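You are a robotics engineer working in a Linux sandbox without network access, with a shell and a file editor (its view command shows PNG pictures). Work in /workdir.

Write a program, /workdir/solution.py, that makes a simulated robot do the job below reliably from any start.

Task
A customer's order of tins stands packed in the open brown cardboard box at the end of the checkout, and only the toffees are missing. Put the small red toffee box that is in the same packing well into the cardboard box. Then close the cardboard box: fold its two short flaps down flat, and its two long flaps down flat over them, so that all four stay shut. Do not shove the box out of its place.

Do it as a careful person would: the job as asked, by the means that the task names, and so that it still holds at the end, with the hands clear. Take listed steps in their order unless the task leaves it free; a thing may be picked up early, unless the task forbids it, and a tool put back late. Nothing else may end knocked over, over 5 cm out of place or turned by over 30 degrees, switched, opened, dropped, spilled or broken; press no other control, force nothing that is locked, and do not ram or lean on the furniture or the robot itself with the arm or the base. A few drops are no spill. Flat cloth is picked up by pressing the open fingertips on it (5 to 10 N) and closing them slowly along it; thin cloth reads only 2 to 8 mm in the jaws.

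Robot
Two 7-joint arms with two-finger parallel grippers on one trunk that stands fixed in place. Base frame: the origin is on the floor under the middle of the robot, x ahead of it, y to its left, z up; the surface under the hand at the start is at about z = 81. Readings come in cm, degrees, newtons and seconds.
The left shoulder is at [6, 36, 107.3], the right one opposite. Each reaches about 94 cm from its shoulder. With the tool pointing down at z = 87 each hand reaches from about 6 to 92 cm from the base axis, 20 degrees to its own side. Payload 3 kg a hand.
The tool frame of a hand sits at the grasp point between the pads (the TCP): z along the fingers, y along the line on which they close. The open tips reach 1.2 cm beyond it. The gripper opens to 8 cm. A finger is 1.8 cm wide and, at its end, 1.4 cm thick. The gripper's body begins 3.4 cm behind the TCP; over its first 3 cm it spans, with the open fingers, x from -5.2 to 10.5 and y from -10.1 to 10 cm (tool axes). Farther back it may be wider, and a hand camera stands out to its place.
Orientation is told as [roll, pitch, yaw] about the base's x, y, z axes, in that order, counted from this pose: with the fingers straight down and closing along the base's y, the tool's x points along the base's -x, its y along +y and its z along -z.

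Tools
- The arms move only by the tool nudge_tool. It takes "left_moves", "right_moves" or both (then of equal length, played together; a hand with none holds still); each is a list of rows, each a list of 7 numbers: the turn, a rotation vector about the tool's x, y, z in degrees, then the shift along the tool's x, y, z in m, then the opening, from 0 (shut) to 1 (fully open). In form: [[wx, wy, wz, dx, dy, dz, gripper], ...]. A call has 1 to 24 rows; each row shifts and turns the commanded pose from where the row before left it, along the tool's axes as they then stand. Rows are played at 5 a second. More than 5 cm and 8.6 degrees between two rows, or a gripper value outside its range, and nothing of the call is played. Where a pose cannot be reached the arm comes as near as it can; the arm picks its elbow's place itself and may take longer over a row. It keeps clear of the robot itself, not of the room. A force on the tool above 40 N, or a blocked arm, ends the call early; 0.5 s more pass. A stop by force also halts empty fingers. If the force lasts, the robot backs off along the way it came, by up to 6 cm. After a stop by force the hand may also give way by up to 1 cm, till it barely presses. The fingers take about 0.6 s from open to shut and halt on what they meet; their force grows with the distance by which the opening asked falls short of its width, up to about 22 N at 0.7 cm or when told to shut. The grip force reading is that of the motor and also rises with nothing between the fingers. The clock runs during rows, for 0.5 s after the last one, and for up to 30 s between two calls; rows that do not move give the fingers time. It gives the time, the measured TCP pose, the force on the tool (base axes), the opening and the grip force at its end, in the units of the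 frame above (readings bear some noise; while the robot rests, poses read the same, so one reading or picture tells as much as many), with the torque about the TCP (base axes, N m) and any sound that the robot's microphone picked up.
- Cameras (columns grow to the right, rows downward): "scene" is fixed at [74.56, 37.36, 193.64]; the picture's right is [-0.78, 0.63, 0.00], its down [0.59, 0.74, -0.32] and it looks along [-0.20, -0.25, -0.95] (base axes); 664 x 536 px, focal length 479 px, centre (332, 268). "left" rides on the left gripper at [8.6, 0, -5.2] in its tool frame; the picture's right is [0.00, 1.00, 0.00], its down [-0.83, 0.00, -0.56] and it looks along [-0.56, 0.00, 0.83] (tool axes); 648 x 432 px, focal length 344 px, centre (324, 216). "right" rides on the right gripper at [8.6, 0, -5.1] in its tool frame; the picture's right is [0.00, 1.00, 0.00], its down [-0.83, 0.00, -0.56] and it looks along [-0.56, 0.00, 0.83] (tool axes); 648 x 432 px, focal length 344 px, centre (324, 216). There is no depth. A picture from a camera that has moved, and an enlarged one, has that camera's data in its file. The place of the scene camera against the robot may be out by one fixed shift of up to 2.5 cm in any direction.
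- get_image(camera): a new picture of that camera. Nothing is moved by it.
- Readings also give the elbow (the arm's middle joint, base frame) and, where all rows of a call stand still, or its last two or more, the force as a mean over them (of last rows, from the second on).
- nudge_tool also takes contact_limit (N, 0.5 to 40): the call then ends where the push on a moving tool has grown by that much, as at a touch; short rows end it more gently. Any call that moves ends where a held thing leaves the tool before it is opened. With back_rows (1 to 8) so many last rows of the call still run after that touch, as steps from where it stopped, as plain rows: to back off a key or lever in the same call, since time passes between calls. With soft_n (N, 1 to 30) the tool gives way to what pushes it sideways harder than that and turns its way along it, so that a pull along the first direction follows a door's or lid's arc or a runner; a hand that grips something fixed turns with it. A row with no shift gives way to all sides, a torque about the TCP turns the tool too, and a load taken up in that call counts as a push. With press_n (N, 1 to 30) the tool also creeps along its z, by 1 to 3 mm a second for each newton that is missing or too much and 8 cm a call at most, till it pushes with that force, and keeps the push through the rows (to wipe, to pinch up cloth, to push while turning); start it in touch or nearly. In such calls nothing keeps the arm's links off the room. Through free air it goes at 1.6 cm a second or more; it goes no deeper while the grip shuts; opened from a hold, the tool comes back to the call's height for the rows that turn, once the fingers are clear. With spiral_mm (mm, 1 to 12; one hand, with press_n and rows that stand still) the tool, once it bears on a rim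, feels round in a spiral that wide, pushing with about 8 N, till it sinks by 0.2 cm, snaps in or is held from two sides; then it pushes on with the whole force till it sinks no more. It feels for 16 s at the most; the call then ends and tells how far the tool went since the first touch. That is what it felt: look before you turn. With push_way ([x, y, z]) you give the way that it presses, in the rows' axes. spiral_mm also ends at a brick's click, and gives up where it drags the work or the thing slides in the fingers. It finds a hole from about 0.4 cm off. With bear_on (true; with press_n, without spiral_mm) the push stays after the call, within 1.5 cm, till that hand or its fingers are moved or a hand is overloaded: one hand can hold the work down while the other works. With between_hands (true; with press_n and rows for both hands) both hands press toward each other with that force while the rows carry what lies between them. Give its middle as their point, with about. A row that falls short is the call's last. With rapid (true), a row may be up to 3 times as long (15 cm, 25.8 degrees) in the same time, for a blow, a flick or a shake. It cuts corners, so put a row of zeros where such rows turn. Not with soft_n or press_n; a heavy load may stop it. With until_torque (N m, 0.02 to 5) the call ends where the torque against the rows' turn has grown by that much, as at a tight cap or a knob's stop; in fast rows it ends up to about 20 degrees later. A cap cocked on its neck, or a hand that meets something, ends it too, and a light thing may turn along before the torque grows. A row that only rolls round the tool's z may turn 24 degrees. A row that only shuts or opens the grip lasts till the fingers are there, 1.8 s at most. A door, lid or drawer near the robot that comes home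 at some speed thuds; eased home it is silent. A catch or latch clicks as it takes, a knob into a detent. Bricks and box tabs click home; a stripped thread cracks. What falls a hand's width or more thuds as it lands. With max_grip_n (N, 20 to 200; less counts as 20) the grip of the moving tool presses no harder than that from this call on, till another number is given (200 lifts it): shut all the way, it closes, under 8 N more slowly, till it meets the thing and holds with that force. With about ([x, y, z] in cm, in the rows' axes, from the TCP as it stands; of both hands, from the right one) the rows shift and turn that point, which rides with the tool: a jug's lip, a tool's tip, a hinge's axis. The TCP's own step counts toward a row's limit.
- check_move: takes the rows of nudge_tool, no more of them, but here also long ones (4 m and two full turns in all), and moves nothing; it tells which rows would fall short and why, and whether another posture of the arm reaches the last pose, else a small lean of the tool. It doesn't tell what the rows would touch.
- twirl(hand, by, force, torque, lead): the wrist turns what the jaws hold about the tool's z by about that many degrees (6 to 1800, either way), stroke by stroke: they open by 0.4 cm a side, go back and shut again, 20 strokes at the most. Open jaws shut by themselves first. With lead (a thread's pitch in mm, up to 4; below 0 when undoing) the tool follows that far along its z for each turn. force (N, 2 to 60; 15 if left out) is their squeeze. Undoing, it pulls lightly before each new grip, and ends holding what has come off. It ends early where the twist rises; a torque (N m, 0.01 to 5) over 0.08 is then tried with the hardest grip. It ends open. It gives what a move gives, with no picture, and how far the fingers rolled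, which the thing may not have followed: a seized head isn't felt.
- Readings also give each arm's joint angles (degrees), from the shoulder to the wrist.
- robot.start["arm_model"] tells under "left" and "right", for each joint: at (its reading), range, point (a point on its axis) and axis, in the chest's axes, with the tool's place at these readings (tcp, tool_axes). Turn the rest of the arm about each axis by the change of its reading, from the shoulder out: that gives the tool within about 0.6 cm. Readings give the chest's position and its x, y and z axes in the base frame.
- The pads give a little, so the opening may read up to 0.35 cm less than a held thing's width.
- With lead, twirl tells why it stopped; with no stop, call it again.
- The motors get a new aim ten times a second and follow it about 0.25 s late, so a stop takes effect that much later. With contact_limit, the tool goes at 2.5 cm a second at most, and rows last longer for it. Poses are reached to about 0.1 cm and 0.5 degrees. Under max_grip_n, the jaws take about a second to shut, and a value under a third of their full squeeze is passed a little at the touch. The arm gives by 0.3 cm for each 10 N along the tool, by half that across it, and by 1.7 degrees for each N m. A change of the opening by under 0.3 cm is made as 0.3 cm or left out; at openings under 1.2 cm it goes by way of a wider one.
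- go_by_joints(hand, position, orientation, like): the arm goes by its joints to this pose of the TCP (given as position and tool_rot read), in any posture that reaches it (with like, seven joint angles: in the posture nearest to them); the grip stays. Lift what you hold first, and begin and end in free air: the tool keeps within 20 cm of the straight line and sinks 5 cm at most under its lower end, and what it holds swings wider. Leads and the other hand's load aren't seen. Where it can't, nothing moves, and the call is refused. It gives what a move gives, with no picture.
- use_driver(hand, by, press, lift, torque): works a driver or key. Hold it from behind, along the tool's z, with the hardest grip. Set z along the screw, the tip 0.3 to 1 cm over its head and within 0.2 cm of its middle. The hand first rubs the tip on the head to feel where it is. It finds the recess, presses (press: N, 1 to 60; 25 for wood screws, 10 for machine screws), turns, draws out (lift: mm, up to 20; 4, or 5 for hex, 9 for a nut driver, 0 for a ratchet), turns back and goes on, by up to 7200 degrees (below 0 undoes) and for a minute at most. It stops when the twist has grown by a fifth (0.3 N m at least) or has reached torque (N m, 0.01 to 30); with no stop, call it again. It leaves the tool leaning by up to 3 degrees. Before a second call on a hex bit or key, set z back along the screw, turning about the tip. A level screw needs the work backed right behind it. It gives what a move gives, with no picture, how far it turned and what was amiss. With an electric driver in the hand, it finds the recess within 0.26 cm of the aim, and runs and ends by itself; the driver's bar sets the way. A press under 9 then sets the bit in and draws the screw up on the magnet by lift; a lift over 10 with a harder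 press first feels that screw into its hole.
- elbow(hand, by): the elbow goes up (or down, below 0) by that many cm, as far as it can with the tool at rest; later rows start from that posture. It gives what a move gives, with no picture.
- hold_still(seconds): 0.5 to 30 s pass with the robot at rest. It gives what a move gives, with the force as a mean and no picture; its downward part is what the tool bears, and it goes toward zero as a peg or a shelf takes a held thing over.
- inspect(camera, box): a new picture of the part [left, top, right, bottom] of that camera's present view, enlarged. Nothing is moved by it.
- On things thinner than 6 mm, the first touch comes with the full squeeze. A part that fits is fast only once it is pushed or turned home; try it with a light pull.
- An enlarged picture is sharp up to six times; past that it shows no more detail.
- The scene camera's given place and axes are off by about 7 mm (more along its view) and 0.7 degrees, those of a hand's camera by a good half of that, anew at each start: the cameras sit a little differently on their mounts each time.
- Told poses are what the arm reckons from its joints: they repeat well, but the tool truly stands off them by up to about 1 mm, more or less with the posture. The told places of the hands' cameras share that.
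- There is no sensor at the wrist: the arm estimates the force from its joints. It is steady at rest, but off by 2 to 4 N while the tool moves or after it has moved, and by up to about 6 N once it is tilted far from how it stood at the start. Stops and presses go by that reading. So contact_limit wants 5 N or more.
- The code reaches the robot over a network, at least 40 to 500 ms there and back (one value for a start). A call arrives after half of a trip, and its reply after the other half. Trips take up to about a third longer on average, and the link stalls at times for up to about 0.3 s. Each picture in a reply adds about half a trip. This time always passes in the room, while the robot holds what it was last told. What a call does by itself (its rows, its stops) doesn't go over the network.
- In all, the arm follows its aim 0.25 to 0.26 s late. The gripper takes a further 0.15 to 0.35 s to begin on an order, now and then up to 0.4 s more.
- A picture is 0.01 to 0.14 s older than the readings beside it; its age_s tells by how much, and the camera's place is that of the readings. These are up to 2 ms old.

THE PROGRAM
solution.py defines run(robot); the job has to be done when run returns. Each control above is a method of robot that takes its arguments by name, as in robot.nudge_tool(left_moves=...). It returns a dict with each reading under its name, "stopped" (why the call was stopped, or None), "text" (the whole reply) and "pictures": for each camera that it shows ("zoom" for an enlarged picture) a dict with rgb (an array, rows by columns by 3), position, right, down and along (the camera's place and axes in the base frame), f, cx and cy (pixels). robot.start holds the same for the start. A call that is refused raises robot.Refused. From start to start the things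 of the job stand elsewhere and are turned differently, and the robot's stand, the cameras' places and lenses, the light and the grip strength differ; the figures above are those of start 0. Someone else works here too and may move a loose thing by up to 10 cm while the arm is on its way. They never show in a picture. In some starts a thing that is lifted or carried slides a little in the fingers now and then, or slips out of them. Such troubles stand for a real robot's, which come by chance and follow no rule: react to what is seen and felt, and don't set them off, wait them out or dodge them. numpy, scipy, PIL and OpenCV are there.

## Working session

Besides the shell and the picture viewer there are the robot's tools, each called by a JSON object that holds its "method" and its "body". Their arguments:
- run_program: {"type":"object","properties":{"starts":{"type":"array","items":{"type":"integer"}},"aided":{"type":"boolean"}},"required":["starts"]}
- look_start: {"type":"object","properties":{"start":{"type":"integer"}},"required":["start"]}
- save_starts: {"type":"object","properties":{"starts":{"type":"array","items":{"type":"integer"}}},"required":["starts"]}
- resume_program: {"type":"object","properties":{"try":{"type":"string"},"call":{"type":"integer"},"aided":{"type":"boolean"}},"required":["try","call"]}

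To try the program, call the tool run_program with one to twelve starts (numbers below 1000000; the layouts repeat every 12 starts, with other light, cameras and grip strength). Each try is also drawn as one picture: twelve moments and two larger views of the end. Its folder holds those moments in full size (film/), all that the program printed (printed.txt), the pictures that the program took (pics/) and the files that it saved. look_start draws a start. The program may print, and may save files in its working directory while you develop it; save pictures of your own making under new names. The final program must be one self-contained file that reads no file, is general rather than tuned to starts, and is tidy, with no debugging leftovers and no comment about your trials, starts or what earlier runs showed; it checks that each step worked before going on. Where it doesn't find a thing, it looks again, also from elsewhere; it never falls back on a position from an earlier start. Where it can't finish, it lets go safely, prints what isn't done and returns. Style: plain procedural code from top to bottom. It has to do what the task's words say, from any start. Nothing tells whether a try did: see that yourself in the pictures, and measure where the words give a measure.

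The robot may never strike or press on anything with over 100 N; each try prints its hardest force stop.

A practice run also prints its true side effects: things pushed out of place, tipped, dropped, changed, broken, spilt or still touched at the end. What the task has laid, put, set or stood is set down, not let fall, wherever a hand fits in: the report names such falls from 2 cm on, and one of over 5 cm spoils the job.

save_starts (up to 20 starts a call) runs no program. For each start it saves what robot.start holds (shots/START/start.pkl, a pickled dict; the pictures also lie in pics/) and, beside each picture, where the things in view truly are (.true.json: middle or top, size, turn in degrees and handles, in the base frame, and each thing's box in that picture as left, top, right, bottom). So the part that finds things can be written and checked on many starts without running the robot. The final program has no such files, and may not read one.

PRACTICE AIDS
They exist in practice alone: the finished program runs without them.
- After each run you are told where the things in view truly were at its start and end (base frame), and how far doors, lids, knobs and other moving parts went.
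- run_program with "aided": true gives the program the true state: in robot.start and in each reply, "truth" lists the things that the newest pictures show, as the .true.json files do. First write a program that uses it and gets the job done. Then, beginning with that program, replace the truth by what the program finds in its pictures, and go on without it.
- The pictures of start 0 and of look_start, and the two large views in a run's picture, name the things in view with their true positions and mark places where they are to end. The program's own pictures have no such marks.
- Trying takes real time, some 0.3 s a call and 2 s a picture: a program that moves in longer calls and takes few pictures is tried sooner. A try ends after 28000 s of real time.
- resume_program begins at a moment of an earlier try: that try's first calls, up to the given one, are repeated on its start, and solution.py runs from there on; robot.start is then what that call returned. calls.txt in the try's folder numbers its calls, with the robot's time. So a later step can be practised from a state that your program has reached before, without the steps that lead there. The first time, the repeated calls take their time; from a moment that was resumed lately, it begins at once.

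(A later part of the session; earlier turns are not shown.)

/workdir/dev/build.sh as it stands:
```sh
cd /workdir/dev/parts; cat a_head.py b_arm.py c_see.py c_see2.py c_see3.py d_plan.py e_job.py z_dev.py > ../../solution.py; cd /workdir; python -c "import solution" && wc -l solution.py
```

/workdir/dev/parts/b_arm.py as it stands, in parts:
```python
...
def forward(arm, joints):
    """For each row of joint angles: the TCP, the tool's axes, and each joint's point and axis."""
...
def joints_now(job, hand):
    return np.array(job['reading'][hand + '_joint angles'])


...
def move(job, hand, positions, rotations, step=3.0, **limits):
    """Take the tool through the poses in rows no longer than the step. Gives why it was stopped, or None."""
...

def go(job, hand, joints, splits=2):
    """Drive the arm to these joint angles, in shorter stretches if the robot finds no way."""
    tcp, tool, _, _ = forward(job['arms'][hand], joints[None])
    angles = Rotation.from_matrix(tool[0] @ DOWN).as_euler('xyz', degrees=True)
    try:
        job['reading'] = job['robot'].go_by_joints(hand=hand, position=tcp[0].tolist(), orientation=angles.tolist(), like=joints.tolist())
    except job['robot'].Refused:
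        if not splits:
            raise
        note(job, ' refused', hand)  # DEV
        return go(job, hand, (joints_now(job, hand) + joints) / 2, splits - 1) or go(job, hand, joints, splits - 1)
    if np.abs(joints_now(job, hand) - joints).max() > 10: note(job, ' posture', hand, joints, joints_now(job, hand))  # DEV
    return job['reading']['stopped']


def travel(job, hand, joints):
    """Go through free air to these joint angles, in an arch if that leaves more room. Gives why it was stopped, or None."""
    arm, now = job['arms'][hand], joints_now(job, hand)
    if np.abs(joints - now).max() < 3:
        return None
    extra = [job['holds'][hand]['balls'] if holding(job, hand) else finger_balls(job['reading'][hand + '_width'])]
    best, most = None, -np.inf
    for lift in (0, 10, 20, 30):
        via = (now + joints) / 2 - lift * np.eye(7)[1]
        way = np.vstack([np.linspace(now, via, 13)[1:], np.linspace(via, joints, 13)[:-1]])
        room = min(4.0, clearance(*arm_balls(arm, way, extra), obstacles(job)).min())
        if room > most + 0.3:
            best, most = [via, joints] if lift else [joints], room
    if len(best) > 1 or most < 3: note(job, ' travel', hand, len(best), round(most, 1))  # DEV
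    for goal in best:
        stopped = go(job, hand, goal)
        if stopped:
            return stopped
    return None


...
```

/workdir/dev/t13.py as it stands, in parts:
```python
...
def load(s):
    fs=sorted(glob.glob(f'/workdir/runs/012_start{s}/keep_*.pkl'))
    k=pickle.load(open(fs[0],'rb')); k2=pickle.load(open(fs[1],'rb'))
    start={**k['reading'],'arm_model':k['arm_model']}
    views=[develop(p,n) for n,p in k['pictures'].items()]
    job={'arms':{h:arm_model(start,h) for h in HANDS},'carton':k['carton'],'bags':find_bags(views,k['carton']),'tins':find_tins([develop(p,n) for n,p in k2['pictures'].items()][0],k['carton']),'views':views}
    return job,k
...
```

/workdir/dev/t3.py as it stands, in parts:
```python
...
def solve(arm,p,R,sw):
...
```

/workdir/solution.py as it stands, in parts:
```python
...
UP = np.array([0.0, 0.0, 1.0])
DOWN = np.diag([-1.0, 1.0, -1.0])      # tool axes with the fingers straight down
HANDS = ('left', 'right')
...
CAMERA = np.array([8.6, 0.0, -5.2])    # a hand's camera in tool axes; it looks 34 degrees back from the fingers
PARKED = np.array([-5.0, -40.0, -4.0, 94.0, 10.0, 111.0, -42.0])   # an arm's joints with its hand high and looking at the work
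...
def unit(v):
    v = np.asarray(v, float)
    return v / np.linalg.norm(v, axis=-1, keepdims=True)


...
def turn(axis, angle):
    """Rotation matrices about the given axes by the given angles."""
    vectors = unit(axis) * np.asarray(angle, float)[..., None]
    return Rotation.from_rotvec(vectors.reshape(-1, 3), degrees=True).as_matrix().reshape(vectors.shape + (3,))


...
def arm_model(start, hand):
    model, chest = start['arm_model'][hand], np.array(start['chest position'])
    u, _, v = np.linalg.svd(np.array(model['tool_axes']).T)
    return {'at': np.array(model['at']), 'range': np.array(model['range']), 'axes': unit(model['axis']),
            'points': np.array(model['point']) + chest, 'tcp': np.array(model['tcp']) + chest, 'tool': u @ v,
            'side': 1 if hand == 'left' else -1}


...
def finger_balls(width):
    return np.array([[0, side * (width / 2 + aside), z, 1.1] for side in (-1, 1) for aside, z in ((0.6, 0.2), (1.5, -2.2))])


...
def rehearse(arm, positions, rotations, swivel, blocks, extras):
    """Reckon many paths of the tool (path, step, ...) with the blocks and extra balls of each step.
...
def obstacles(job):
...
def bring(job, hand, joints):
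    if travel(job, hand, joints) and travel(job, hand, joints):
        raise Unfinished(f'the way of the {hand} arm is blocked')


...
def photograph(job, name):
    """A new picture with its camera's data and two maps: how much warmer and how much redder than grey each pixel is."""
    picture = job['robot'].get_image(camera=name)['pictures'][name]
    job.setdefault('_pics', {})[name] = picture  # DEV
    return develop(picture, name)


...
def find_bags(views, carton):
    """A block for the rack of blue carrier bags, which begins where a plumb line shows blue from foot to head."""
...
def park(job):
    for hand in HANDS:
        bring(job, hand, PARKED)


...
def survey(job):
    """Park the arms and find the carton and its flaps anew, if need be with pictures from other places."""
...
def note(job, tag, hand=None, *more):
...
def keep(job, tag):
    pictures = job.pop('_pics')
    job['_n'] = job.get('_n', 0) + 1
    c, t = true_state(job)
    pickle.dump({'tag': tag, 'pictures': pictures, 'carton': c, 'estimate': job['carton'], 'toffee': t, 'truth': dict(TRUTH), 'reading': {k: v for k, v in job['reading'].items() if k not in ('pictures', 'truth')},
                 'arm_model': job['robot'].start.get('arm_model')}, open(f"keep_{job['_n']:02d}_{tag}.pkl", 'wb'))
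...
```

View /workdir/dev/a.png

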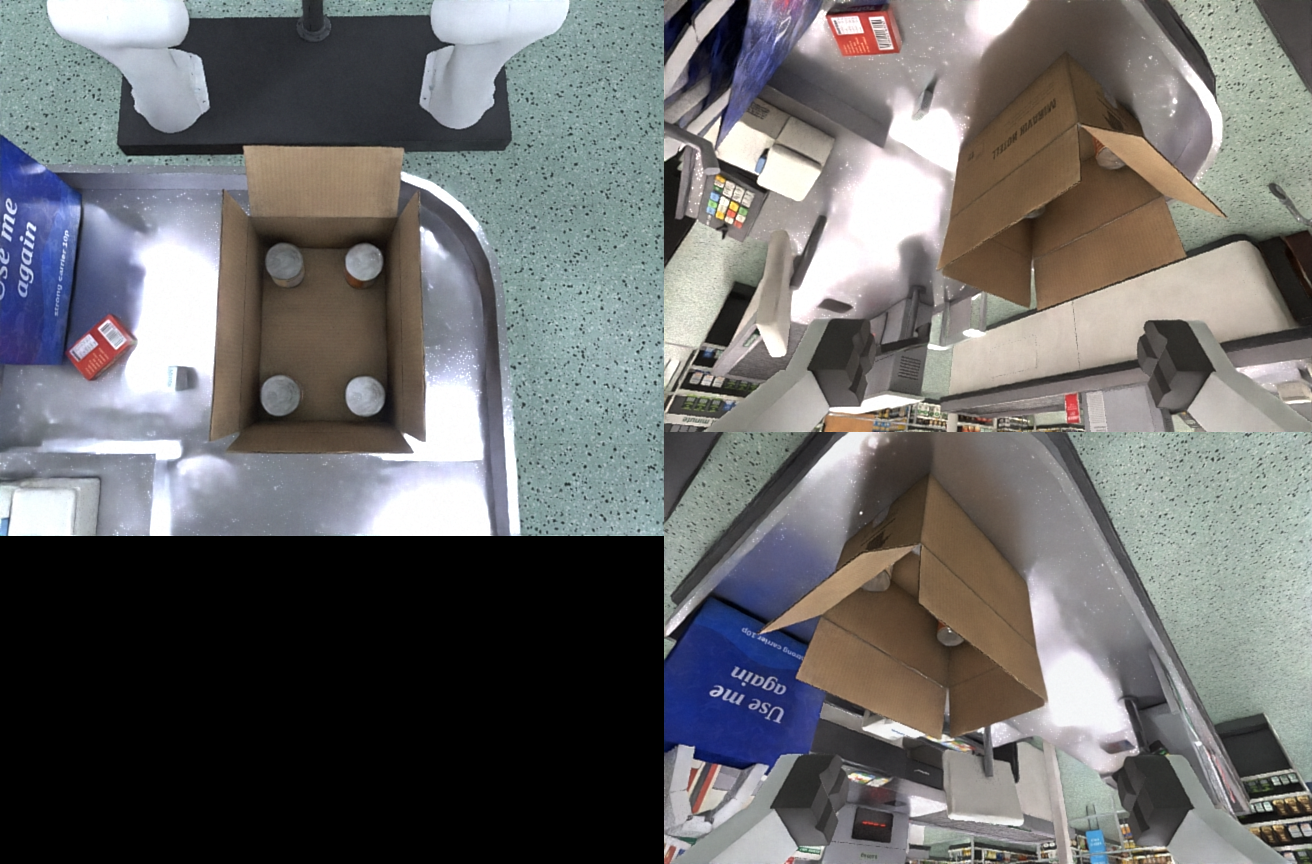

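View /workdir/runs/029_start54/film.png

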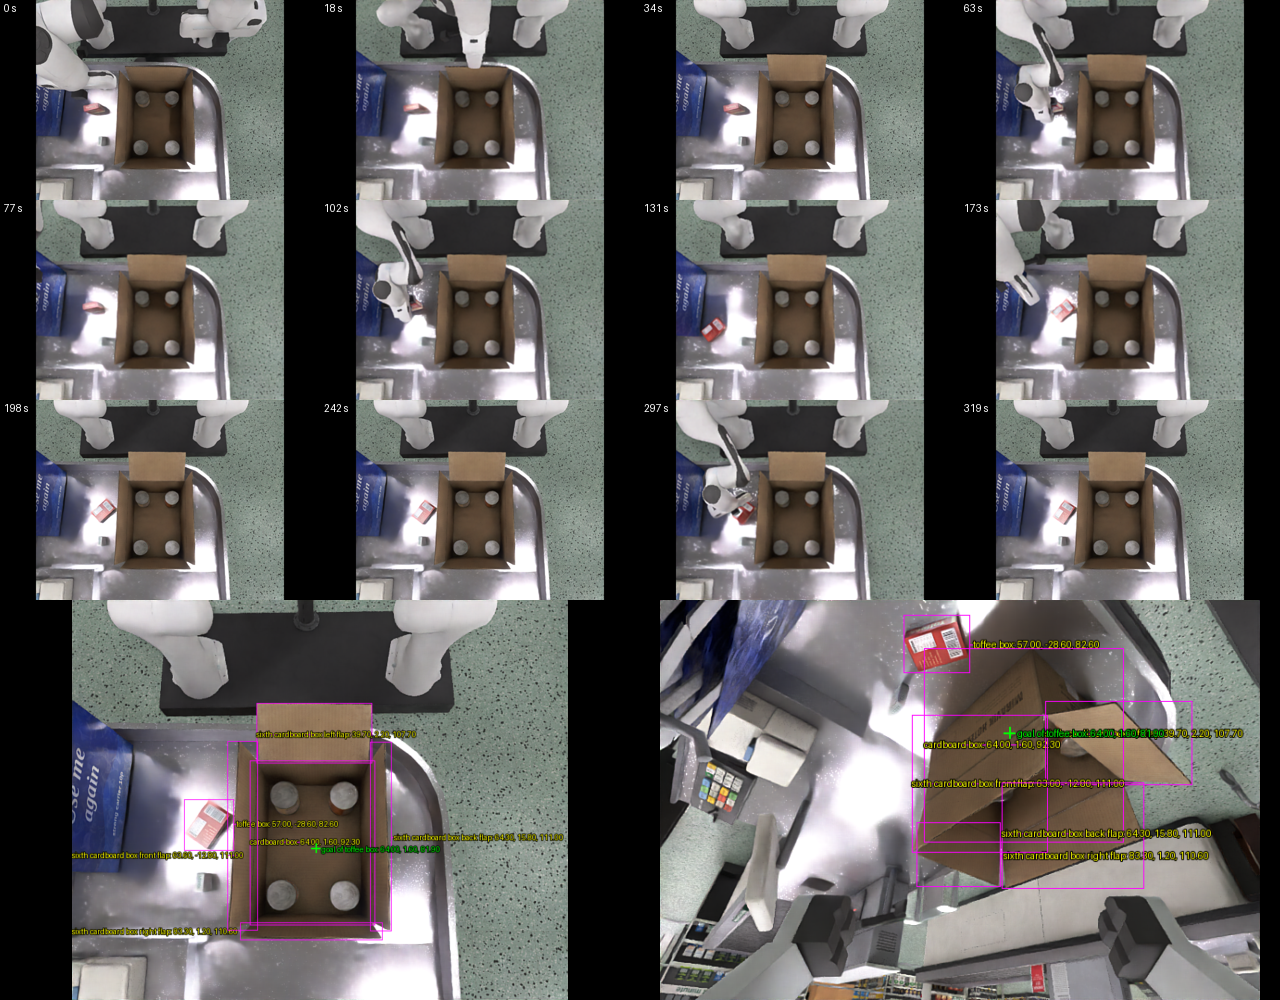

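```bash
cd /workdir && cat dev/parts/x_probe.py; python - <<'E'
import pickle,glob,numpy as np
np.set_printoptions(precision=1,suppress=True)
for s in range(48,60):
    ks=sorted(glob.glob(f'runs/029_start{s}/keep_*.pkl'))
    k=pickle.load(open(ks[1],'rb')); c=k['carton']; a=np.radians(c[2]); R=np.array([[np.cos(a),-np.sin(a)],[np.sin(a),np.cos(a)]])
    out=[]
    for n in ('toffee box','folded carrier','mint box','lane eight printer lid'):
        t=k['truth'].get(n)
        out.append((np.array(t['centre'][:2])-c[:2])@R if t else None)
    print(s,c[:3],*out, [n for n in k['truth'] if 'tin' not in n and 'flap' not in n and n not in ('toffee box','folded carrier','mint box','lane eight printer lid','cardboard box')])
E
```

```text
def run(robot):
    import time
    job = {'robot': robot, 'reading': robot.start, 'arms': {hand: arm_model(robot.start, hand) for hand in HANDS},
           'opening': {hand: 0.0 for hand in HANDS}, 'tins': [], 'bags': []}
    see_carton(job); hand = 'right'; arm = job['arms'][hand]
    down = plan_set_down(job, hand, TOFFEES, -18, floor_spots(job['carton']))
    now = joints_now(job, hand); goal = down['joints']
    print(now, goal)
    tcp = forward(arm, np.linspace(now, goal, 9))[0]; print(tcp)
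    def gj(q):
        tcp, tool, _, _ = forward(arm, q[None])
        angles = Rotation.from_matrix(tool[0] @ DOWN).as_euler('xyz', degrees=True)
        t = time.time()
        try:
            job['reading'] = robot.go_by_joints(hand=hand, position=tcp[0].tolist(), orientation=angles.tolist(), like=q.tolist())
            print('ok', job['reading']['t'], q, joints_now(job, hand), time.time() - t); return True
        except robot.Refused as e:
            print('refused', q, e, time.time() - t); return False
    if not gj(goal):
        for q in np.linspace(now, goal, 5)[1:]: gj(q)
48 [66.1 27.3  2.1] [ -5.  -25.1] None None None []
49 [67.4  9.1 -5.1] [ -5.8 -25.2] None None None []
50 [65.7 14.3 -5.2] [ -2.5 -34. ] None None None []
51 [67.6 16.7  4.9] [-15.9 -29.4] None None None []
52 [70.9 18.1 -4.1] [ -6.7 -39. ] None None None []
53 [70.4  6.6 -6.7] [-19.9 -22.1] None None None []
54 [64.   1.6 -1.4] [ -7.7 -34.7] None None None []
55 [64.3 -4.4 -4.1] [-19.1 -27.4] None None None []
56 [ 63.7 -10.2  -6.7] [-18.7 -22.3] None None None []
57 [72.7  1.  -3.8] [ -5.5 -22.6] None None None []
58 [68.6 16.6 -2.8] [-16.4 -33.4] None None None []
59 [67.5 23.   3.8] [-15.9 -28.8] None None None []
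```

```bash
cd /workdir && ls shots | tr '\n' ' '; python - <<'E'
import pickle,glob,json,numpy as np
np.set_printoptions(precision=1,suppress=True)
for s in range(48,60):
    ks=sorted(glob.glob(f'runs/029_start{s}/keep_*.pkl'))+sorted(glob.glob(f'runs/012_start{s}/keep_*.pkl'))
    T={}
    for f in ks:
        k=pickle.load(open(f,'rb'))
        for n,t in k['truth'].items(): T.setdefault(n,t)
    c=k['carton']; a=np.radians(c[2]); R=np.array([[np.cos(a),-np.sin(a)],[np.sin(a),np.cos(a)]])
    print(s,c[:3],{n:((np.array(t['centre'][:2])-c[:2])@R).round(1).tolist()+[t['centre'][2]] for n,t in T.items() if 'tin' not in n and 'flap' not in n and n!='cardboard box'})
E
```

```text
0 1 10 11 12 13 14 15 16 17 18 19 2 20 21 22 23 24 25 26 27 28 29 3 30 31 4 5 6 7 8 9 48 [66.1 27.3  2.1] {'toffee box': [-5.0, -25.1, 87.0], 'mint box': [10.0, -30.0, 85.0], 'folded carrier': [-11.6, -70.7, 108.9]}
49 [67.4  9.1 -5.1] {'toffee box': [-5.8, -25.2, 87.0], 'mint box': [10.0, -29.9, 85.0], 'folded carrier': [-11.5, -70.7, 108.9]}
50 [65.7 14.3 -5.2] {'toffee box': [-2.5, -34.0, 87.0], 'mint box': [10.0, -30.0, 85.0], 'folded carrier': [-11.6, -77.6, 108.9], 'lane eight printer lid': [36.0, -61.9, 98.5]}
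51 [67.6 16.7  4.9] {'toffee box': [-15.9, -29.4, 87.0], 'mint box': [10.0, -30.0, 85.0], 'folded carrier': [-11.5, -72.6, 108.9]}
52 [70.9 18.1 -4.1] {'toffee box': [-6.7, -39.0, 87.0], 'mint box': [9.9, -30.1, 85.0], 'folded carrier': [-11.7, -79.9, 108.9], 'lane eight printer lid': [35.8, -64.2, 98.5]}
53 [70.4  6.6 -6.7] {'toffee box': [-19.9, -22.1, 87.0], 'mint box': [10.0, -30.0, 85.0], 'folded carrier': [-11.5, -67.2, 108.9]}
54 [64.   1.6 -1.4] {'toffee box': [-7.7, -34.7, 87.0], 'folded carrier': [-11.5, -62.8, 108.9], 'mint box': [10.0, -30.0, 85.0], 'lane eight printer lid': [35.9, -47.1, 98.5]}
55 [64.3 -4.4 -4.1] {'toffee box': [-19.1, -27.4, 87.0], 'folded carrier': [-11.5, -60.4, 108.9], 'mint box': [10.1, -29.9, 85.0]}
56 [ 63.7 -10.2  -6.7] {'toffee box': [-18.7, -22.3, 87.0], 'folded carrier': [-11.5, -58.2, 108.9], 'mint box': [10.0, -29.9, 85.0]}
57 [72.7  1.  -3.8] {'toffee box': [-5.5, -22.6, 87.0], 'mint box': [10.0, -30.0, 85.0], 'folded carrier': [-17.2, -66.0, 108.9], 'lane eight printer lid': [30.2, -50.3, 98.5]}
58 [68.6 16.6 -2.8] {'toffee box': [-16.4, -33.4, 87.0], 'folded carrier': [-11.6, -73.3, 108.9], 'mint box': [10.0, -30.1, 85.0]}
59 [67.5 23.   3.8] {'toffee box': [-15.9, -28.8, 87.0], 'mint box': [10.0, -30.0, 85.0], 'folded carrier': [-11.5, -74.0, 108.9]}
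```

```bash
cd /workdir && cat > dev/parts/x_look.py <<'E'
def aim(job, hand, eye, target, tag):
    arm = job['arms'][hand]
    along = unit(np.array(target, float) - eye)
    best = None
    for roll in range(0, 360, 30):
        right = turn(along, roll) @ unit(np.cross(along, UP))
        # camera: right = tool y, along = (-0.56, 0, 0.83)
        down = np.cross(along, right)
        R = np.column_stack([-0.56 * along - 0.83 * down, right, 0.83 * along - 0.56 * down])
        u, _, v = np.linalg.svd(R); R = u @ v
        sw = np.array([-40., 0, 40])
        P = np.tile(np.array(eye, float) - R @ CAMERA, (3, 1))
        j, room = rehearse(arm, P[:, None], np.tile(R, (3, 1, 1, 1)), sw, [obstacles(job)], [[finger_balls(8)]])
        sc = np.minimum(room, 8) - 0.01 * np.abs(j - PARKED).sum(1)
        if best is None or sc.max() > best[0]: best = (sc.max(), j[sc.argmax()], room[sc.argmax()])
    print(tag, best)
    if best[2] > 5:
        bring(job, hand, best[1]); photograph(job, hand); keep(job, tag); park(job)
def run(robot):
    job = {'robot': robot, 'reading': robot.start, 'arms': {hand: arm_model(robot.start, hand) for hand in HANDS},
           'opening': {hand: 1.0 for hand in HANDS}, 'carton': None, 'tins': [], 'bags': [], 'holds': {}, 'spot': None}
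    survey(job)
    job['bags'] = find_bags(job['views'], job['carton']); print(job['bags'])
    aim(job, 'right', [10, -70, 150], [50, -65, 130], 'a')
    aim(job, 'right', [45, -15, 155], [50, -65, 130], 'b')
    aim(job, 'right', [25, -40, 165], [50, -65, 135], 'c')
    aim(job, 'right', [55, -30, 135], [35, -35, 85], 'd')
    aim(job, 'right', [35, -30, 140], [35.1, -30, 85], 'e')
E
bash dev/build.sh && cat dev/parts/x_look.py >> solution.py
```

```text
1147 solution.py
```

{"method": "run_program", "body": {"starts": [54], "aided": true}}

```text
start 54: the program crashed; ended at 14 s after 13 calls; force stops 0; side effects: none; picture: runs/030_start54/film.png
truly, at the start (base frame, cm): toffee box middle [55.5, -32.9, 87.0], turned 102.0 degrees; cardboard box middle [64.0, 1.6, 92.3], turned -1.0 degrees; sixth cardboard box right flap middle [83.3, 1.2, 110.6], turned to 5.0 degrees (shut -90.0, open 60.0); sixth cardboard box left flap middle [44.5, 2.1, 110.5], turned to 7.0 degrees (shut -90.0, open 60.0); sixth cardboard box front flap middle [63.6, -12.8, 111.0], turned to 6.0 degrees (shut -90.0, open 60.0); sixth cardboard box back flap middle [64.3, 15.8, 111.0], turned to 4.0 degrees (shut -90.0, open 60.0); folded carrier middle [51.1, -53.3, 108.9], turned -2.0 degrees
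truly, at the end (base frame, cm): toffee box middle [55.5, -32.9, 87.0], turned 102.0 degrees; cardboard box middle [64.0, 1.6, 92.3], turned -1.0 degrees; sixth cardboard box right flap middle [83.3, 1.2, 110.6], turned to 5.0 degrees (shut -90.0, open 60.0); sixth cardboard box left flap middle [44.5, 2.1, 110.5], turned to 7.0 degrees (shut -90.0, open 60.0); sixth cardboard box front flap middle [63.6, -12.8, 111.0], turned to 6.0 degrees (shut -90.0, open 60.0); sixth cardboard box back flap middle [64.3, 15.8, 111.0], turned to 4.0 degrees (shut -90.0, open 60.0)
truly, parts that move: sixth cardboard box right flap turns from -90 (shut) to 60 (open) degrees: 5 at the start, 5 to 5 on the way, 5 at the end; sixth cardboard box left flap turns from -90 (shut) to 60 (open) degrees: 7 at the start, 7 to 7 on the way, 7 at the end; sixth cardboard box front flap turns from -90 (shut) to 60 (open) degrees: 6 at the start, 6 to 6 on the way, 6 at the end; sixth cardboard box back flap turns from -90 (shut) to 60 (open) degrees: 4 at the start, 4 to 4 on the way, 4 at the end
:

Traceback (most recent call last):
  File "solution.py", line 309, in go
    job['reading'] = job['robot'].go_by_joints(hand=hand, position=tcp[0].tolist(), orientation=angles.tolist(), like=joints.tolist())
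                     ~~~~~~~~~~~~~~~~~~~~~~~~~^^^^^^^^^^^^^^^^^^^^^^^^^^^^^^^^^^^^^^^^^^^^^^^^^^^^^^^^^^^^^^^^^^^^^^^^^^^^^^^^^^^^^^^^
Refused: it found no way there; nothing moved

During handling of the above exception, another exception occurred:

Traceback (most recent call last):
  File "solution.py", line 1172, in run
    aim(job, 'right', [45, -15, 155], [50, -65, 130], 'b')
    ~~~^^^^^^^^^^^^^^^^^^^^^^^^^^^^^^^^^^^^^^^^^^^^^^^^^^^
  File "solution.py", line 1165, in aim
    bring(job, hand, best[1]); photograph(job, hand); keep(job, tag); park(job)
    ~~~~~^^^^^^^^^^^^^^^^^^^^
  File "solution.py", line 341, in bring
    if travel(job, hand, joints) and travel(job, hand, joints):
       ~~~~~~^^^^^^^^^^^^^^^^^^^
  File "solution.py", line 334, in travel
    stopped = go(job, hand, goal)
  File "solution.py", line 314, in go
    return go(job, hand, (joints_now(job, hand) + joints) / 2, splits - 1) or go(job, hand, joints, splits - 1)
                                                                              ~~^^^^^^^^^^^^^^^^^^^^^^^^^^^^^^^
  File "solution.py", line 314, in go
    return go(job, hand, (joints_now(job, hand) + joints) / 2, splits - 1) or go(job, hand, joints, splits - 1)
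                                                                              ~~^^^^^^^^^^^^^^^^^^^^^^^^^^^^^^^
  File "solution.py", line 309, in go
    job['reading'] = job['robot'].go_by_joints(hand=hand, position=tcp[0].tolist(), orientation=angles.tolist(), like=joints.tolist())
                     ~~~~~~~~~~~~~~~~~~~~~~~~~^^^^^^^^^^^^^^^^^^^^^^^^^^^^^^^^^^^^^^^^^^^^^^^^^^^^^^^^^^^^^^^^^^^^^^^^^^^^^^^^^^^^^^^^
Refused: it found no way there; nothing moved
```

```bash
cd /workdir && cat runs/030_start54/printed.txt | head; ls runs/030_start54/pics | grep png
```

```text
[(array([ 48., -69., 109.]), array([[1., 0., 0.],
       [0., 1., 0.],
       [0., 0., 1.]]), array([24., 15., 28.]))]
a (np.float64(7.172978369691376), array([-16.1, -32. , -36.6,  80.9,   6.7, 109.2, -55. ]), np.float64(11.896016125861909))
b (np.float64(5.496263143903544), array([   2.3,  -24.5,   38.4,  110.3,  -78.8,  105.9, -117. ]), np.float64(20.37919977597179))
Traceback (most recent call last):
  File "solution.py", line 309, in go
    job['reading'] = job['robot'].go_by_joints(hand=hand, position=tcp[0].tolist(), orientation=angles.tolist(), like=joints.tolist())
                     ~~~~~~~~~~~~~~~~~~~~~~~~~^^^^^^^^^^^^^^^^^^^^^^^^^^^^^^^^^^^^^^^^^^^^^^^^^^^^^^^^^^^^^^^^^^^^^^^^^^^^^^^^^^^^^^^^
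000_left.png
000_right.png
000_scene.png
003_scene.png
004_left.png
005_right.png
007_right.png
```

View /workdir/runs/030_start54/pics/007_right.png

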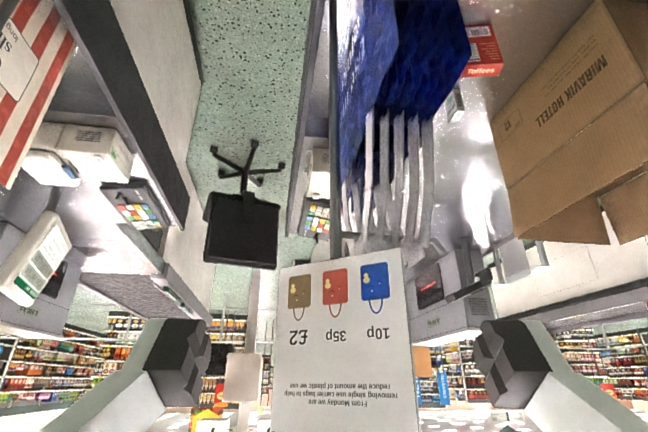

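```bash
cd /workdir && python - <<'E'
import json,numpy as np
np.set_printoptions(precision=1,suppress=True)
j=json.load(open('runs/030_start54/pics/007_right.json')); print(j)
import pickle
k=pickle.load(open('runs/030_start54/keep_02_a.pkl','rb')); p=k['pictures']['right']
def ray(u,v): return np.array(p['along'])+(u-p['cx'])/p['f']*np.array(p['right'])+(v-p['cy'])/p['f']*np.array(p['down'])
for name,(u,v) in dict(bl=(281,267),br=(400,248),tl=(270,431),tr=(418,431),post=(336,250),post0=(335,5),h1=(432,230),h0=(345,230)).items():
    r=ray(u,v); o=np.array(p['position']); print(name,o+r*(51-o[0])/r[0])
for t in k['reading'].keys(): pass
E
ls shots/6/pics; python - <<'E'
import json,glob,numpy as np
for s in range(12):
    for f in glob.glob(f'/workdir/shots/{s}/pics/*.true.json'):
        J=json.load(open(f)); J=J if isinstance(J,list) else J.get('things',J)
        print(s,f[-20:],[(t['name'],t.get('centre')) for t in J if 'carrier' in t['name'] or 'sign' in t['name']])
E
```

```text
{'position': [10.03, -70.07, 149.96], 'right': [-0.1269, 0.9919, -0.0021], 'down': [0.4384, 0.0581, 0.897], 'along': [0.8897, 0.1129, -0.4422], 'f': 344.3, 'cx': 324.0, 'cy': 216.0, 'age_s': 0.121}
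bl [ 51.  -70.2 136.9]
br [ 51.  -54.8 133.6]
tl [ 51.  -70.3 154.1]
tr [ 51.  -54.8 154.2]
post [ 51.  -63.3 134.4]
post0 [ 51.  -62.8  84.1]
h1 [ 51.  -49.9 130.8]
h0 [ 51.  -62.1 131.5]
000_left.json
000_left.png
000_left.true.json
000_right.json
000_right.png
000_right.true.json
000_scene.json
000_scene.png
000_scene.true.json
0 /000_scene.true.json []
0 /000_right.true.json []
0 s/000_left.true.json []
1 /000_scene.true.json []
1 /000_right.true.json []
1 s/000_left.true.json []
2 /000_scene.true.json []
2 /000_right.true.json []
2 s/000_left.true.json []
3 /000_scene.true.json []
3 /000_right.true.json []
3 s/000_left.true.json []
4 /000_scene.true.json []
4 /000_right.true.json []
4 s/000_left.true.json []
5 /000_scene.true.json []
5 /000_right.true.json []
5 s/000_left.true.json []
6 /000_scene.true.json []
6 /000_right.true.json []
6 s/000_left.true.json []
7 /000_scene.true.json []
7 /000_right.true.json []
7 s/000_left.true.json []
8 /000_scene.true.json []
8 /000_right.true.json []
8 s/000_left.true.json []
9 /000_scene.true.json [('folded carrier', [51.6, -56.1, 108.9]), ('folded carrier', [51.5, -58.0, 108.9])]
9 /000_right.true.json [('folded carrier', [51.6, -56.1, 108.9]), ('folded carrier', [51.5, -58.0, 108.9])]
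9 s/000_left.true.json [('folded carrier', [51.6, -56.1, 108.9]), ('folded carrier', [51.5, -58.0, 108.9])]
10 /000_scene.true.json []
10 /000_right.true.json []
10 s/000_left.true.json []
11 /000_scene.true.json []
11 /000_right.true.json []
11 s/000_left.true.json []
```

```bash
cd /workdir && python - <<'E'
import re
p='dev/parts/b_arm.py'; s=open(p).read()
old=s[s.index('def go(job'):s.index('def travel(')]
new='''def go(job, hand, joints, splits=2):
    """Drive the arm to these joint angles. If the robot finds no way, it goes in shorter stretches, and at last by rows."""
    way = np.linspace(joints_now(job, hand), joints, 5)
    tcp, tool, _, _ = forward(job['arms'][hand], way[1:])
    angles = Rotation.from_matrix(tool[-1] @ DOWN).as_euler('xyz', degrees=True)
    try:
        job['reading'] = job['robot'].go_by_joints(hand=hand, position=tcp[-1].tolist(), orientation=angles.tolist(), like=joints.tolist())
    except job['robot'].Refused:
        note(job, ' refused', hand, splits, way[0], joints)  # DEV
        if not splits:
            return move(job, hand, tcp, tool)
        return go(job, hand, way[2], splits - 1) or go(job, hand, joints, splits - 1)
    if np.abs(joints_now(job, hand) - joints).max() > 10: note(job, ' posture', hand, joints, joints_now(job, hand))  # DEV
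    return job['reading']['stopped']


'''
open(p,'w').write(s.replace(old,new))
p='dev/parts/x_look.py'; s=open(p).read()
s=s[:s.index("    aim(job, 'right', [10")]+'''    aim(job, 'right', [15, -85, 160], [55, -65, 140], 'a')
    aim(job, 'right', [25, -20, 165], [55, -65, 135], 'b')
    aim(job, 'left', [50, 20, 160], [55, -65, 125], 'c')
    aim(job, 'right', [58, -30, 135], [35, -35, 85], 'd')
    aim(job, 'right', [30, -30, 140], [30.1, -30, 85], 'e')
'''
open(p,'w').write(s)
E
bash dev/build.sh && cat dev/parts/x_look.py >> solution.py
```

```text
1148 solution.py
```

{"method": "run_program", "body": {"starts": [54], "aided": true}}

```text
start 54: the program ran to its end; ended at 34 s after 24 calls; force stops 0; side effects: none; picture: runs/031_start54/film.png
truly, at the start (base frame, cm): toffee box middle [55.5, -32.9, 87.0], turned 102.0 degrees; cardboard box middle [64.0, 1.6, 92.3], turned -1.0 degrees; sixth cardboard box right flap middle [83.3, 1.2, 110.6], turned to 5.0 degrees (shut -90.0, open 60.0); sixth cardboard box left flap middle [44.5, 2.1, 110.5], turned to 7.0 degrees (shut -90.0, open 60.0); sixth cardboard box front flap middle [63.6, -12.8, 111.0], turned to 6.0 degrees (shut -90.0, open 60.0); sixth cardboard box back flap middle [64.3, 15.8, 111.0], turned to 4.0 degrees (shut -90.0, open 60.0); folded carrier middle [51.1, -53.3, 108.9], turned -2.0 degrees
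truly, at the end (base frame, cm): toffee box middle [55.5, -32.9, 87.0], turned 102.0 degrees; cardboard box middle [64.0, 1.6, 92.3], turned -1.0 degrees; sixth cardboard box right flap middle [83.3, 1.2, 110.6], turned to 5.0 degrees (shut -90.0, open 60.0); sixth cardboard box left flap middle [44.5, 2.1, 110.5], turned to 7.0 degrees (shut -90.0, open 60.0); sixth cardboard box front flap middle [63.6, -12.8, 111.0], turned to 6.0 degrees (shut -90.0, open 60.0); sixth cardboard box back flap middle [64.3, 15.8, 111.0], turned to 4.0 degrees (shut -90.0, open 60.0)
truly, parts that move: sixth cardboard box right flap turns from -90 (shut) to 60 (open) degrees: 5 at the start, 5 to 5 on the way, 5 at the end; sixth cardboard box left flap turns from -90 (shut) to 60 (open) degrees: 7 at the start, 7 to 7 on the way, 7 at the end; sixth cardboard box front flap turns from -90 (shut) to 60 (open) degrees: 6 at the start, 6 to 6 on the way, 6 at the end; sixth cardboard box back flap turns from -90 (shut) to 60 (open) degrees: 4 at the start, 4 to 4 on the way, 4 at the end
[(array([ 48., -69., 109.]), array([[1., 0., 0.],
       [0., 1., 0.],
       [0., 0., 1.]]), array([24., 15., 28.]))]
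a (np.float64(5.896191309805026), array([ -14.1,  -24.2,  -48.1,   71.9,   23.5,   89.7, -126.5]), np.float64(16.980255772811834))
b (np.float64(6.154033698267248), array([  1.2, -38.7,  37.6, 104.5, -74.3, 110.4, -82.2]), np.float64(29.479881163002286))
c (np.float64(6.225149990862128), array([  29.9,  -22.1,   -3.2,   86.4,   20.2,   64.8, -101.8]), np.float64(35.32688699906883))
d (np.float64(6.180078601680666), array([ 25.6,   3.5,  -0.4,  87.6, -31.5, 117. , -92.4]), np.float64(9.999597142425511))
e (np.float64(6.8126678405827965), array([ 27.5, -27.6,   4.7, 110.4, -16.9, 126.2, -35.4]), np.float64(17.544068734050505))
```

```bash
cd /workdir && cat runs/031_start54/log.txt | cut -c1-250; python - <<'E'
import pickle,glob,numpy as np
from PIL import Image
o=Image.new('RGB',(1296,1296))
for i,f in enumerate(sorted(glob.glob('runs/031_start54/keep_*.pkl'))[1:]):
    k=pickle.load(open(f,'rb')); p=list(k['pictures'].values())[0]
    o.paste(Image.fromarray(p['rgb']),(648*(i%2),432*(i//2))); print(f,p['position'],p['right'],p['down'])
o.save('dev/a.png')
E
```

```text
[5] survey | C[64.   1.6 -1.4  7.   5.   6.   4. ] T[55.5, -32.9, 87.0] y102.0 t0 [63.3  1.5 -0.9  7.   5.8  6.6  4.4] 0.89
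[12]  refused r [ 31.9 -37.6 148.7] F[-1.4  0.9 -0.1] w7.99 2 [ -3.8 -40.3  -4.3  94.3   9.3 110.6 -41.4] [  1.2 -38.7  37.6 104.5 -74.3 110.4 -82.2]
[14]  refused r [ 32.9 -35.2 148.4] F[ 2.2  1.4 -0.5] w7.99 1 [ -0.9 -39.5  16.6  99.5 -32.8 110.6 -61.7] [  1.2 -38.7  37.6 104.5 -74.3 110.4 -82.2]
runs/031_start54/keep_02_a.pkl [ 15.07 -85.   159.96] [-0.5388  0.2876 -0.7918] [-0.2113  0.8637  0.4576]
runs/031_start54/keep_03_b.pkl [ 25.06 -20.06 165.04] [-0.8556 -0.281  -0.4347] [ 0.1755  0.6327 -0.7542]
runs/031_start54/keep_04_c.pkl [ 50.09  19.99 160.02] [ 0.5202 -0.2967  0.8009] [-0.8526 -0.2369  0.4659]
runs/031_start54/keep_05_d.pkl [ 57.99 -30.01 134.9 ] [-0.8818 -0.1967  0.4287] [-0.2162  0.9763  0.0034]
runs/031_start54/keep_06_e.pkl [ 30.06 -30.   139.96] [-0.8688  0.4951 -0.002 ] [0.4952 0.8689 0.003 ]
```

View /workdir/dev/a.png

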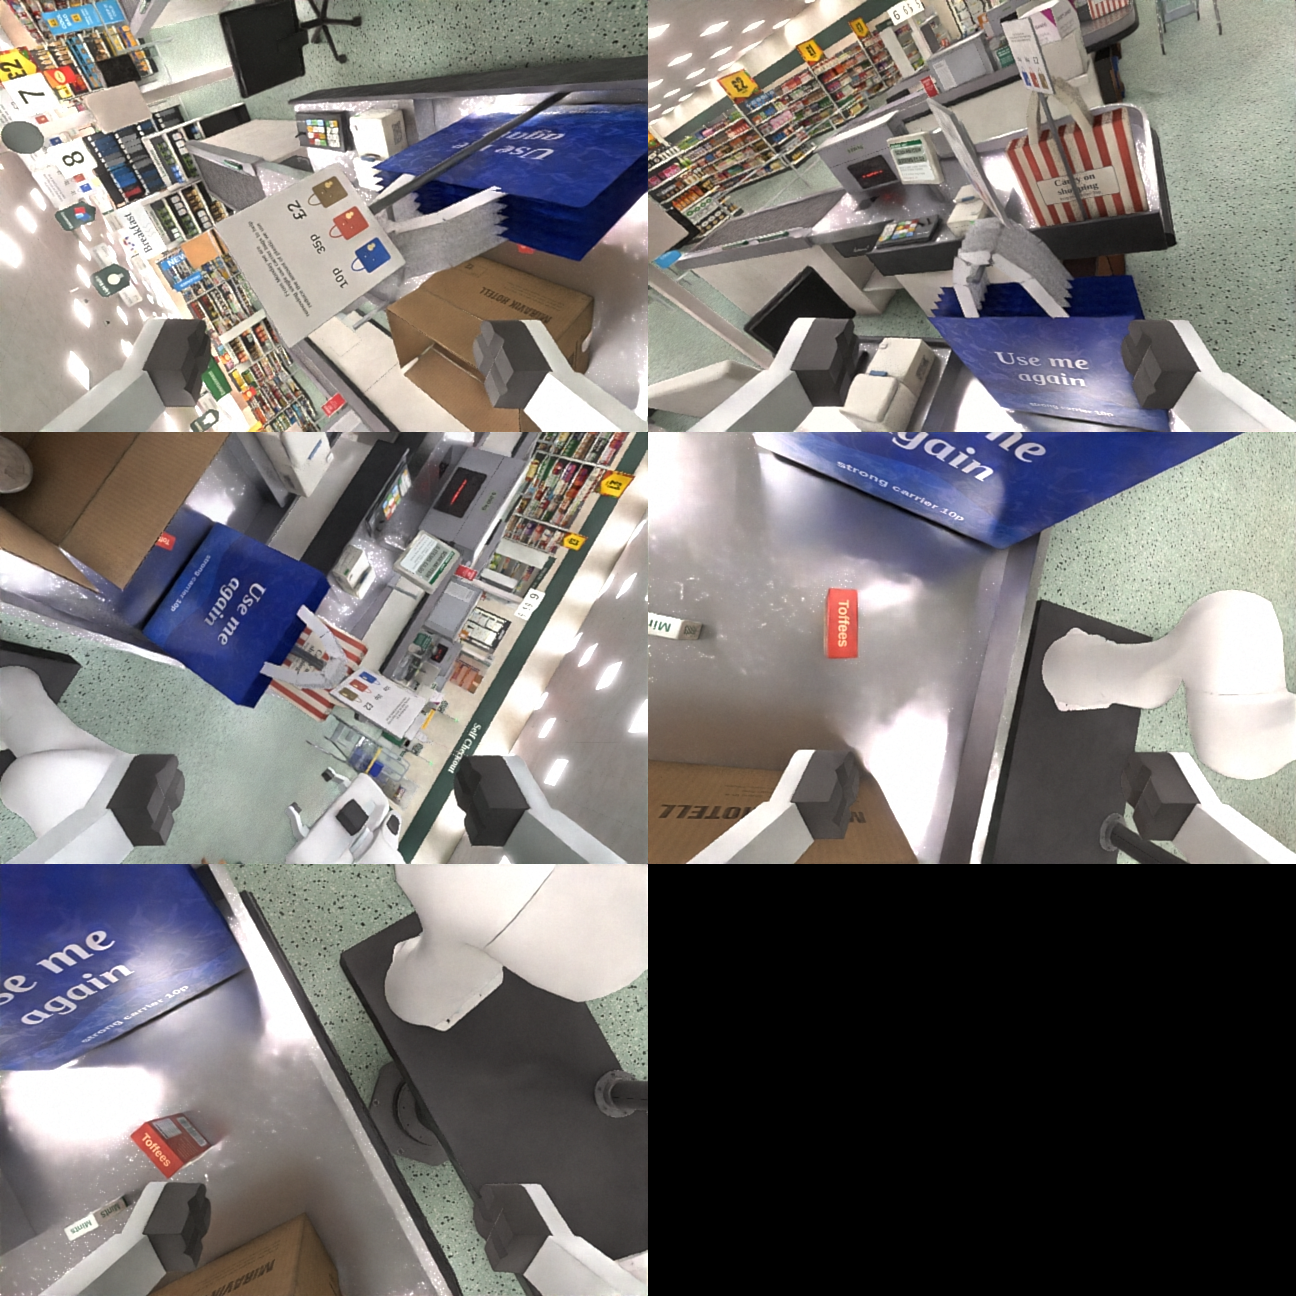

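```bash
cd /workdir && python - <<'E'
import pickle,glob,numpy as np
np.set_printoptions(precision=1,suppress=True)
L=lambda f:list(pickle.load(open(f,'rb'))['pictures'].values())[0]
a0=L('runs/030_start54/keep_02_a.pkl'); a,b,c,d,e=[L(f) for f in sorted(glob.glob('runs/031_start54/keep_*.pkl'))[1:]]
def ray(p,u,v):
    r=np.array(p['along'])+(u-p['cx'])/p['f']*np.array(p['right'])+(v-p['cy'])/p['f']*np.array(p['down']); return np.array(p['position']),r/np.linalg.norm(r)
def tri(*rs):
    A=sum(np.eye(3)-np.outer(r,r) for o,r in rs); B=sum((np.eye(3)-np.outer(r,r))@o for o,r in rs); x=np.linalg.solve(A,B)
    return x,[round(float(np.linalg.norm(np.cross(x-o,r))),1) for o,r in rs]
print('bl',tri(ray(a0,281,267),ray(a,337,165)))
print('br',tri(ray(a0,400,248),ray(a,404,264)))
for n,(u,v) in dict(tr=(294,345),tl=(213,225)).items():
    for uv in ((420,697-432),(411,741-432)): print(n,tri(ray(a,u,v),ray(c,*uv)))
# rim: lines parallel to y (yaw -1.4): intersect in x-z
def xz(p,u,v):
    o,r=ray(p,u,v); n=np.array([np.cos(np.radians(-1.4)),np.sin(np.radians(-1.4)),0]); return np.array([(o-[64,1.6,0])@n,o[2]]),np.array([r@n,r[2]])
from PIL import Image
Image.fromarray(d['rgb'][130:330,260:460]).resize((600,600),Image.BICUBIC).save('/tmp/d.png')
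Image.fromarray(e['rgb'][130:330,260:460]).resize((600,600),Image.BICUBIC).save('/tmp/e.png')
o=Image.new('RGB',(1200,600)); o.paste(Image.open('/tmp/d.png'),(0,0)); o.paste(Image.open('/tmp/e.png'),(600,0)); o.save('dev/a.png')
print('d',d['rgb'][230,320:400:2].mean(1).round()); print('e',e['rgb'][230,320:400:2].mean(1).round())
for p,n in ((d,'d'),(e,'e')):
    for u in range(330,390,4):
        o,r=xz(p,u,230); print(n,u,[round(o[0]+r[0]*(z-o[1])/r[1],1) for z in (81,88,90,92)])
E
```

```text
bl (array([ 55.9, -70.3, 135.2]), [0.1, 0.1])
br (array([ 46.1, -56.7, 135.5]), [0.2, 0.2])
tr (array([ 54.8, -49.3, 153. ]), [1.3, 1.3])
tr (array([ 46.3, -57.1, 155. ]), [1.6, 1.6])
tl (array([ 56.7, -70.3, 153.3]), [0.8, 0.8])
tl (array([ 45.9, -74.2, 155.7]), [0.1, 0.1])
d [131. 129. 129. 129. 165. 131. 130. 125. 146. 150. 154. 155. 154. 156.
 153. 152. 152. 155. 155. 157. 159. 168. 184. 173. 172. 172. 169. 167.
  34.  26.  25.  52.  59.  60.  62.  62.  62.  81. 167. 160.]
e [126. 126. 120. 121. 119. 124. 161. 158. 158. 162. 162. 167. 155.  63.
  55.  51.  53.  44.  46.  38.  99. 103.  93.  98.  89.  83.  57.  49.
  62.  63.  60.  61.  60.  59.  59.  60.  53.  31.  32.  20.]
d 330 [np.float64(-31.8), np.float64(-28.4), np.float64(-27.4), np.float64(-26.4)]
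d 334 [np.float64(-32.6), np.float64(-29.0), np.float64(-28.0), np.float64(-27.0)]
d 338 [np.float64(-33.4), np.float64(-29.7), np.float64(-28.7), np.float64(-27.6)]
d 342 [np.float64(-34.1), np.float64(-30.4), np.float64(-29.3), np.float64(-28.2)]
d 346 [np.float64(-34.9), np.float64(-31.1), np.float64(-30.0), np.float64(-28.9)]
d 350 [np.float64(-35.7), np.float64(-31.8), np.float64(-30.6), np.float64(-29.5)]
d 354 [np.float64(-36.5), np.float64(-32.5), np.float64(-31.3), np.float64(-30.2)]
d 358 [np.float64(-37.4), np.float64(-33.2), np.float64(-32.0), np.float64(-30.8)]
d 362 [np.float64(-38.2), np.float64(-33.9), np.float64(-32.7), np.float64(-31.5)]
d 366 [np.float64(-39.0), np.float64(-34.6), np.float64(-33.4), np.float64(-32.1)]
d 370 [np.float64(-39.9), np.float64(-35.4), np.float64(-34.1), np.float64(-32.8)]
d 374 [np.float64(-40.7), np.float64(-36.1), np.float64(-34.8), np.float64(-33.5)]
d 378 [np.float64(-41.6), np.float64(-36.9), np.float64(-35.5), np.float64(-34.2)]
d 382 [np.float64(-42.5), np.float64(-37.6), np.float64(-36.3), np.float64(-34.9)]
d 386 [np.float64(-43.4), np.float64(-38.4), np.float64(-37.0), np.float64(-35.6)]
e 330 [np.float64(-32.7), np.float64(-32.8), np.float64(-32.8), np.float64(-32.8)]
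e 334 [np.float64(-33.3), np.float64(-33.3), np.float64(-33.3), np.float64(-33.3)]
e 338 [np.float64(-33.9), np.float64(-33.8), np.float64(-33.8), np.float64(-33.8)]
e 342 [np.float64(-34.5), np.float64(-34.4), np.float64(-34.3), np.float64(-34.3)]
e 346 [np.float64(-35.1), np.float64(-34.9), np.float64(-34.8), np.float64(-34.8)]
e 350 [np.float64(-35.8), np.float64(-35.4), np.float64(-35.4), np.float64(-35.3)]
e 354 [np.float64(-36.4), np.float64(-36.0), np.float64(-35.9), np.float64(-35.8)]
e 358 [np.float64(-37.0), np.float64(-36.5), np.float64(-36.4), np.float64(-36.2)]
e 362 [np.float64(-37.6), np.float64(-37.0), np.float64(-36.9), np.float64(-36.7)]
e 366 [np.float64(-38.2), np.float64(-37.6), np.float64(-37.4), np.float64(-37.2)]
e 370 [np.float64(-38.8), np.float64(-38.1), np.float64(-37.9), np.float64(-37.7)]
e 374 [np.float64(-39.4), np.float64(-38.6), np.float64(-38.4), np.float64(-38.2)]
e 378 [np.float64(-40.0), np.float64(-39.2), np.float64(-38.9), np.float64(-38.7)]
e 382 [np.float64(-40.6), np.float64(-39.7), np.float64(-39.4), np.float64(-39.2)]
e 386 [np.float64(-41.2), np.float64(-40.2), np.float64(-40.0), np.float64(-39.7)]
```

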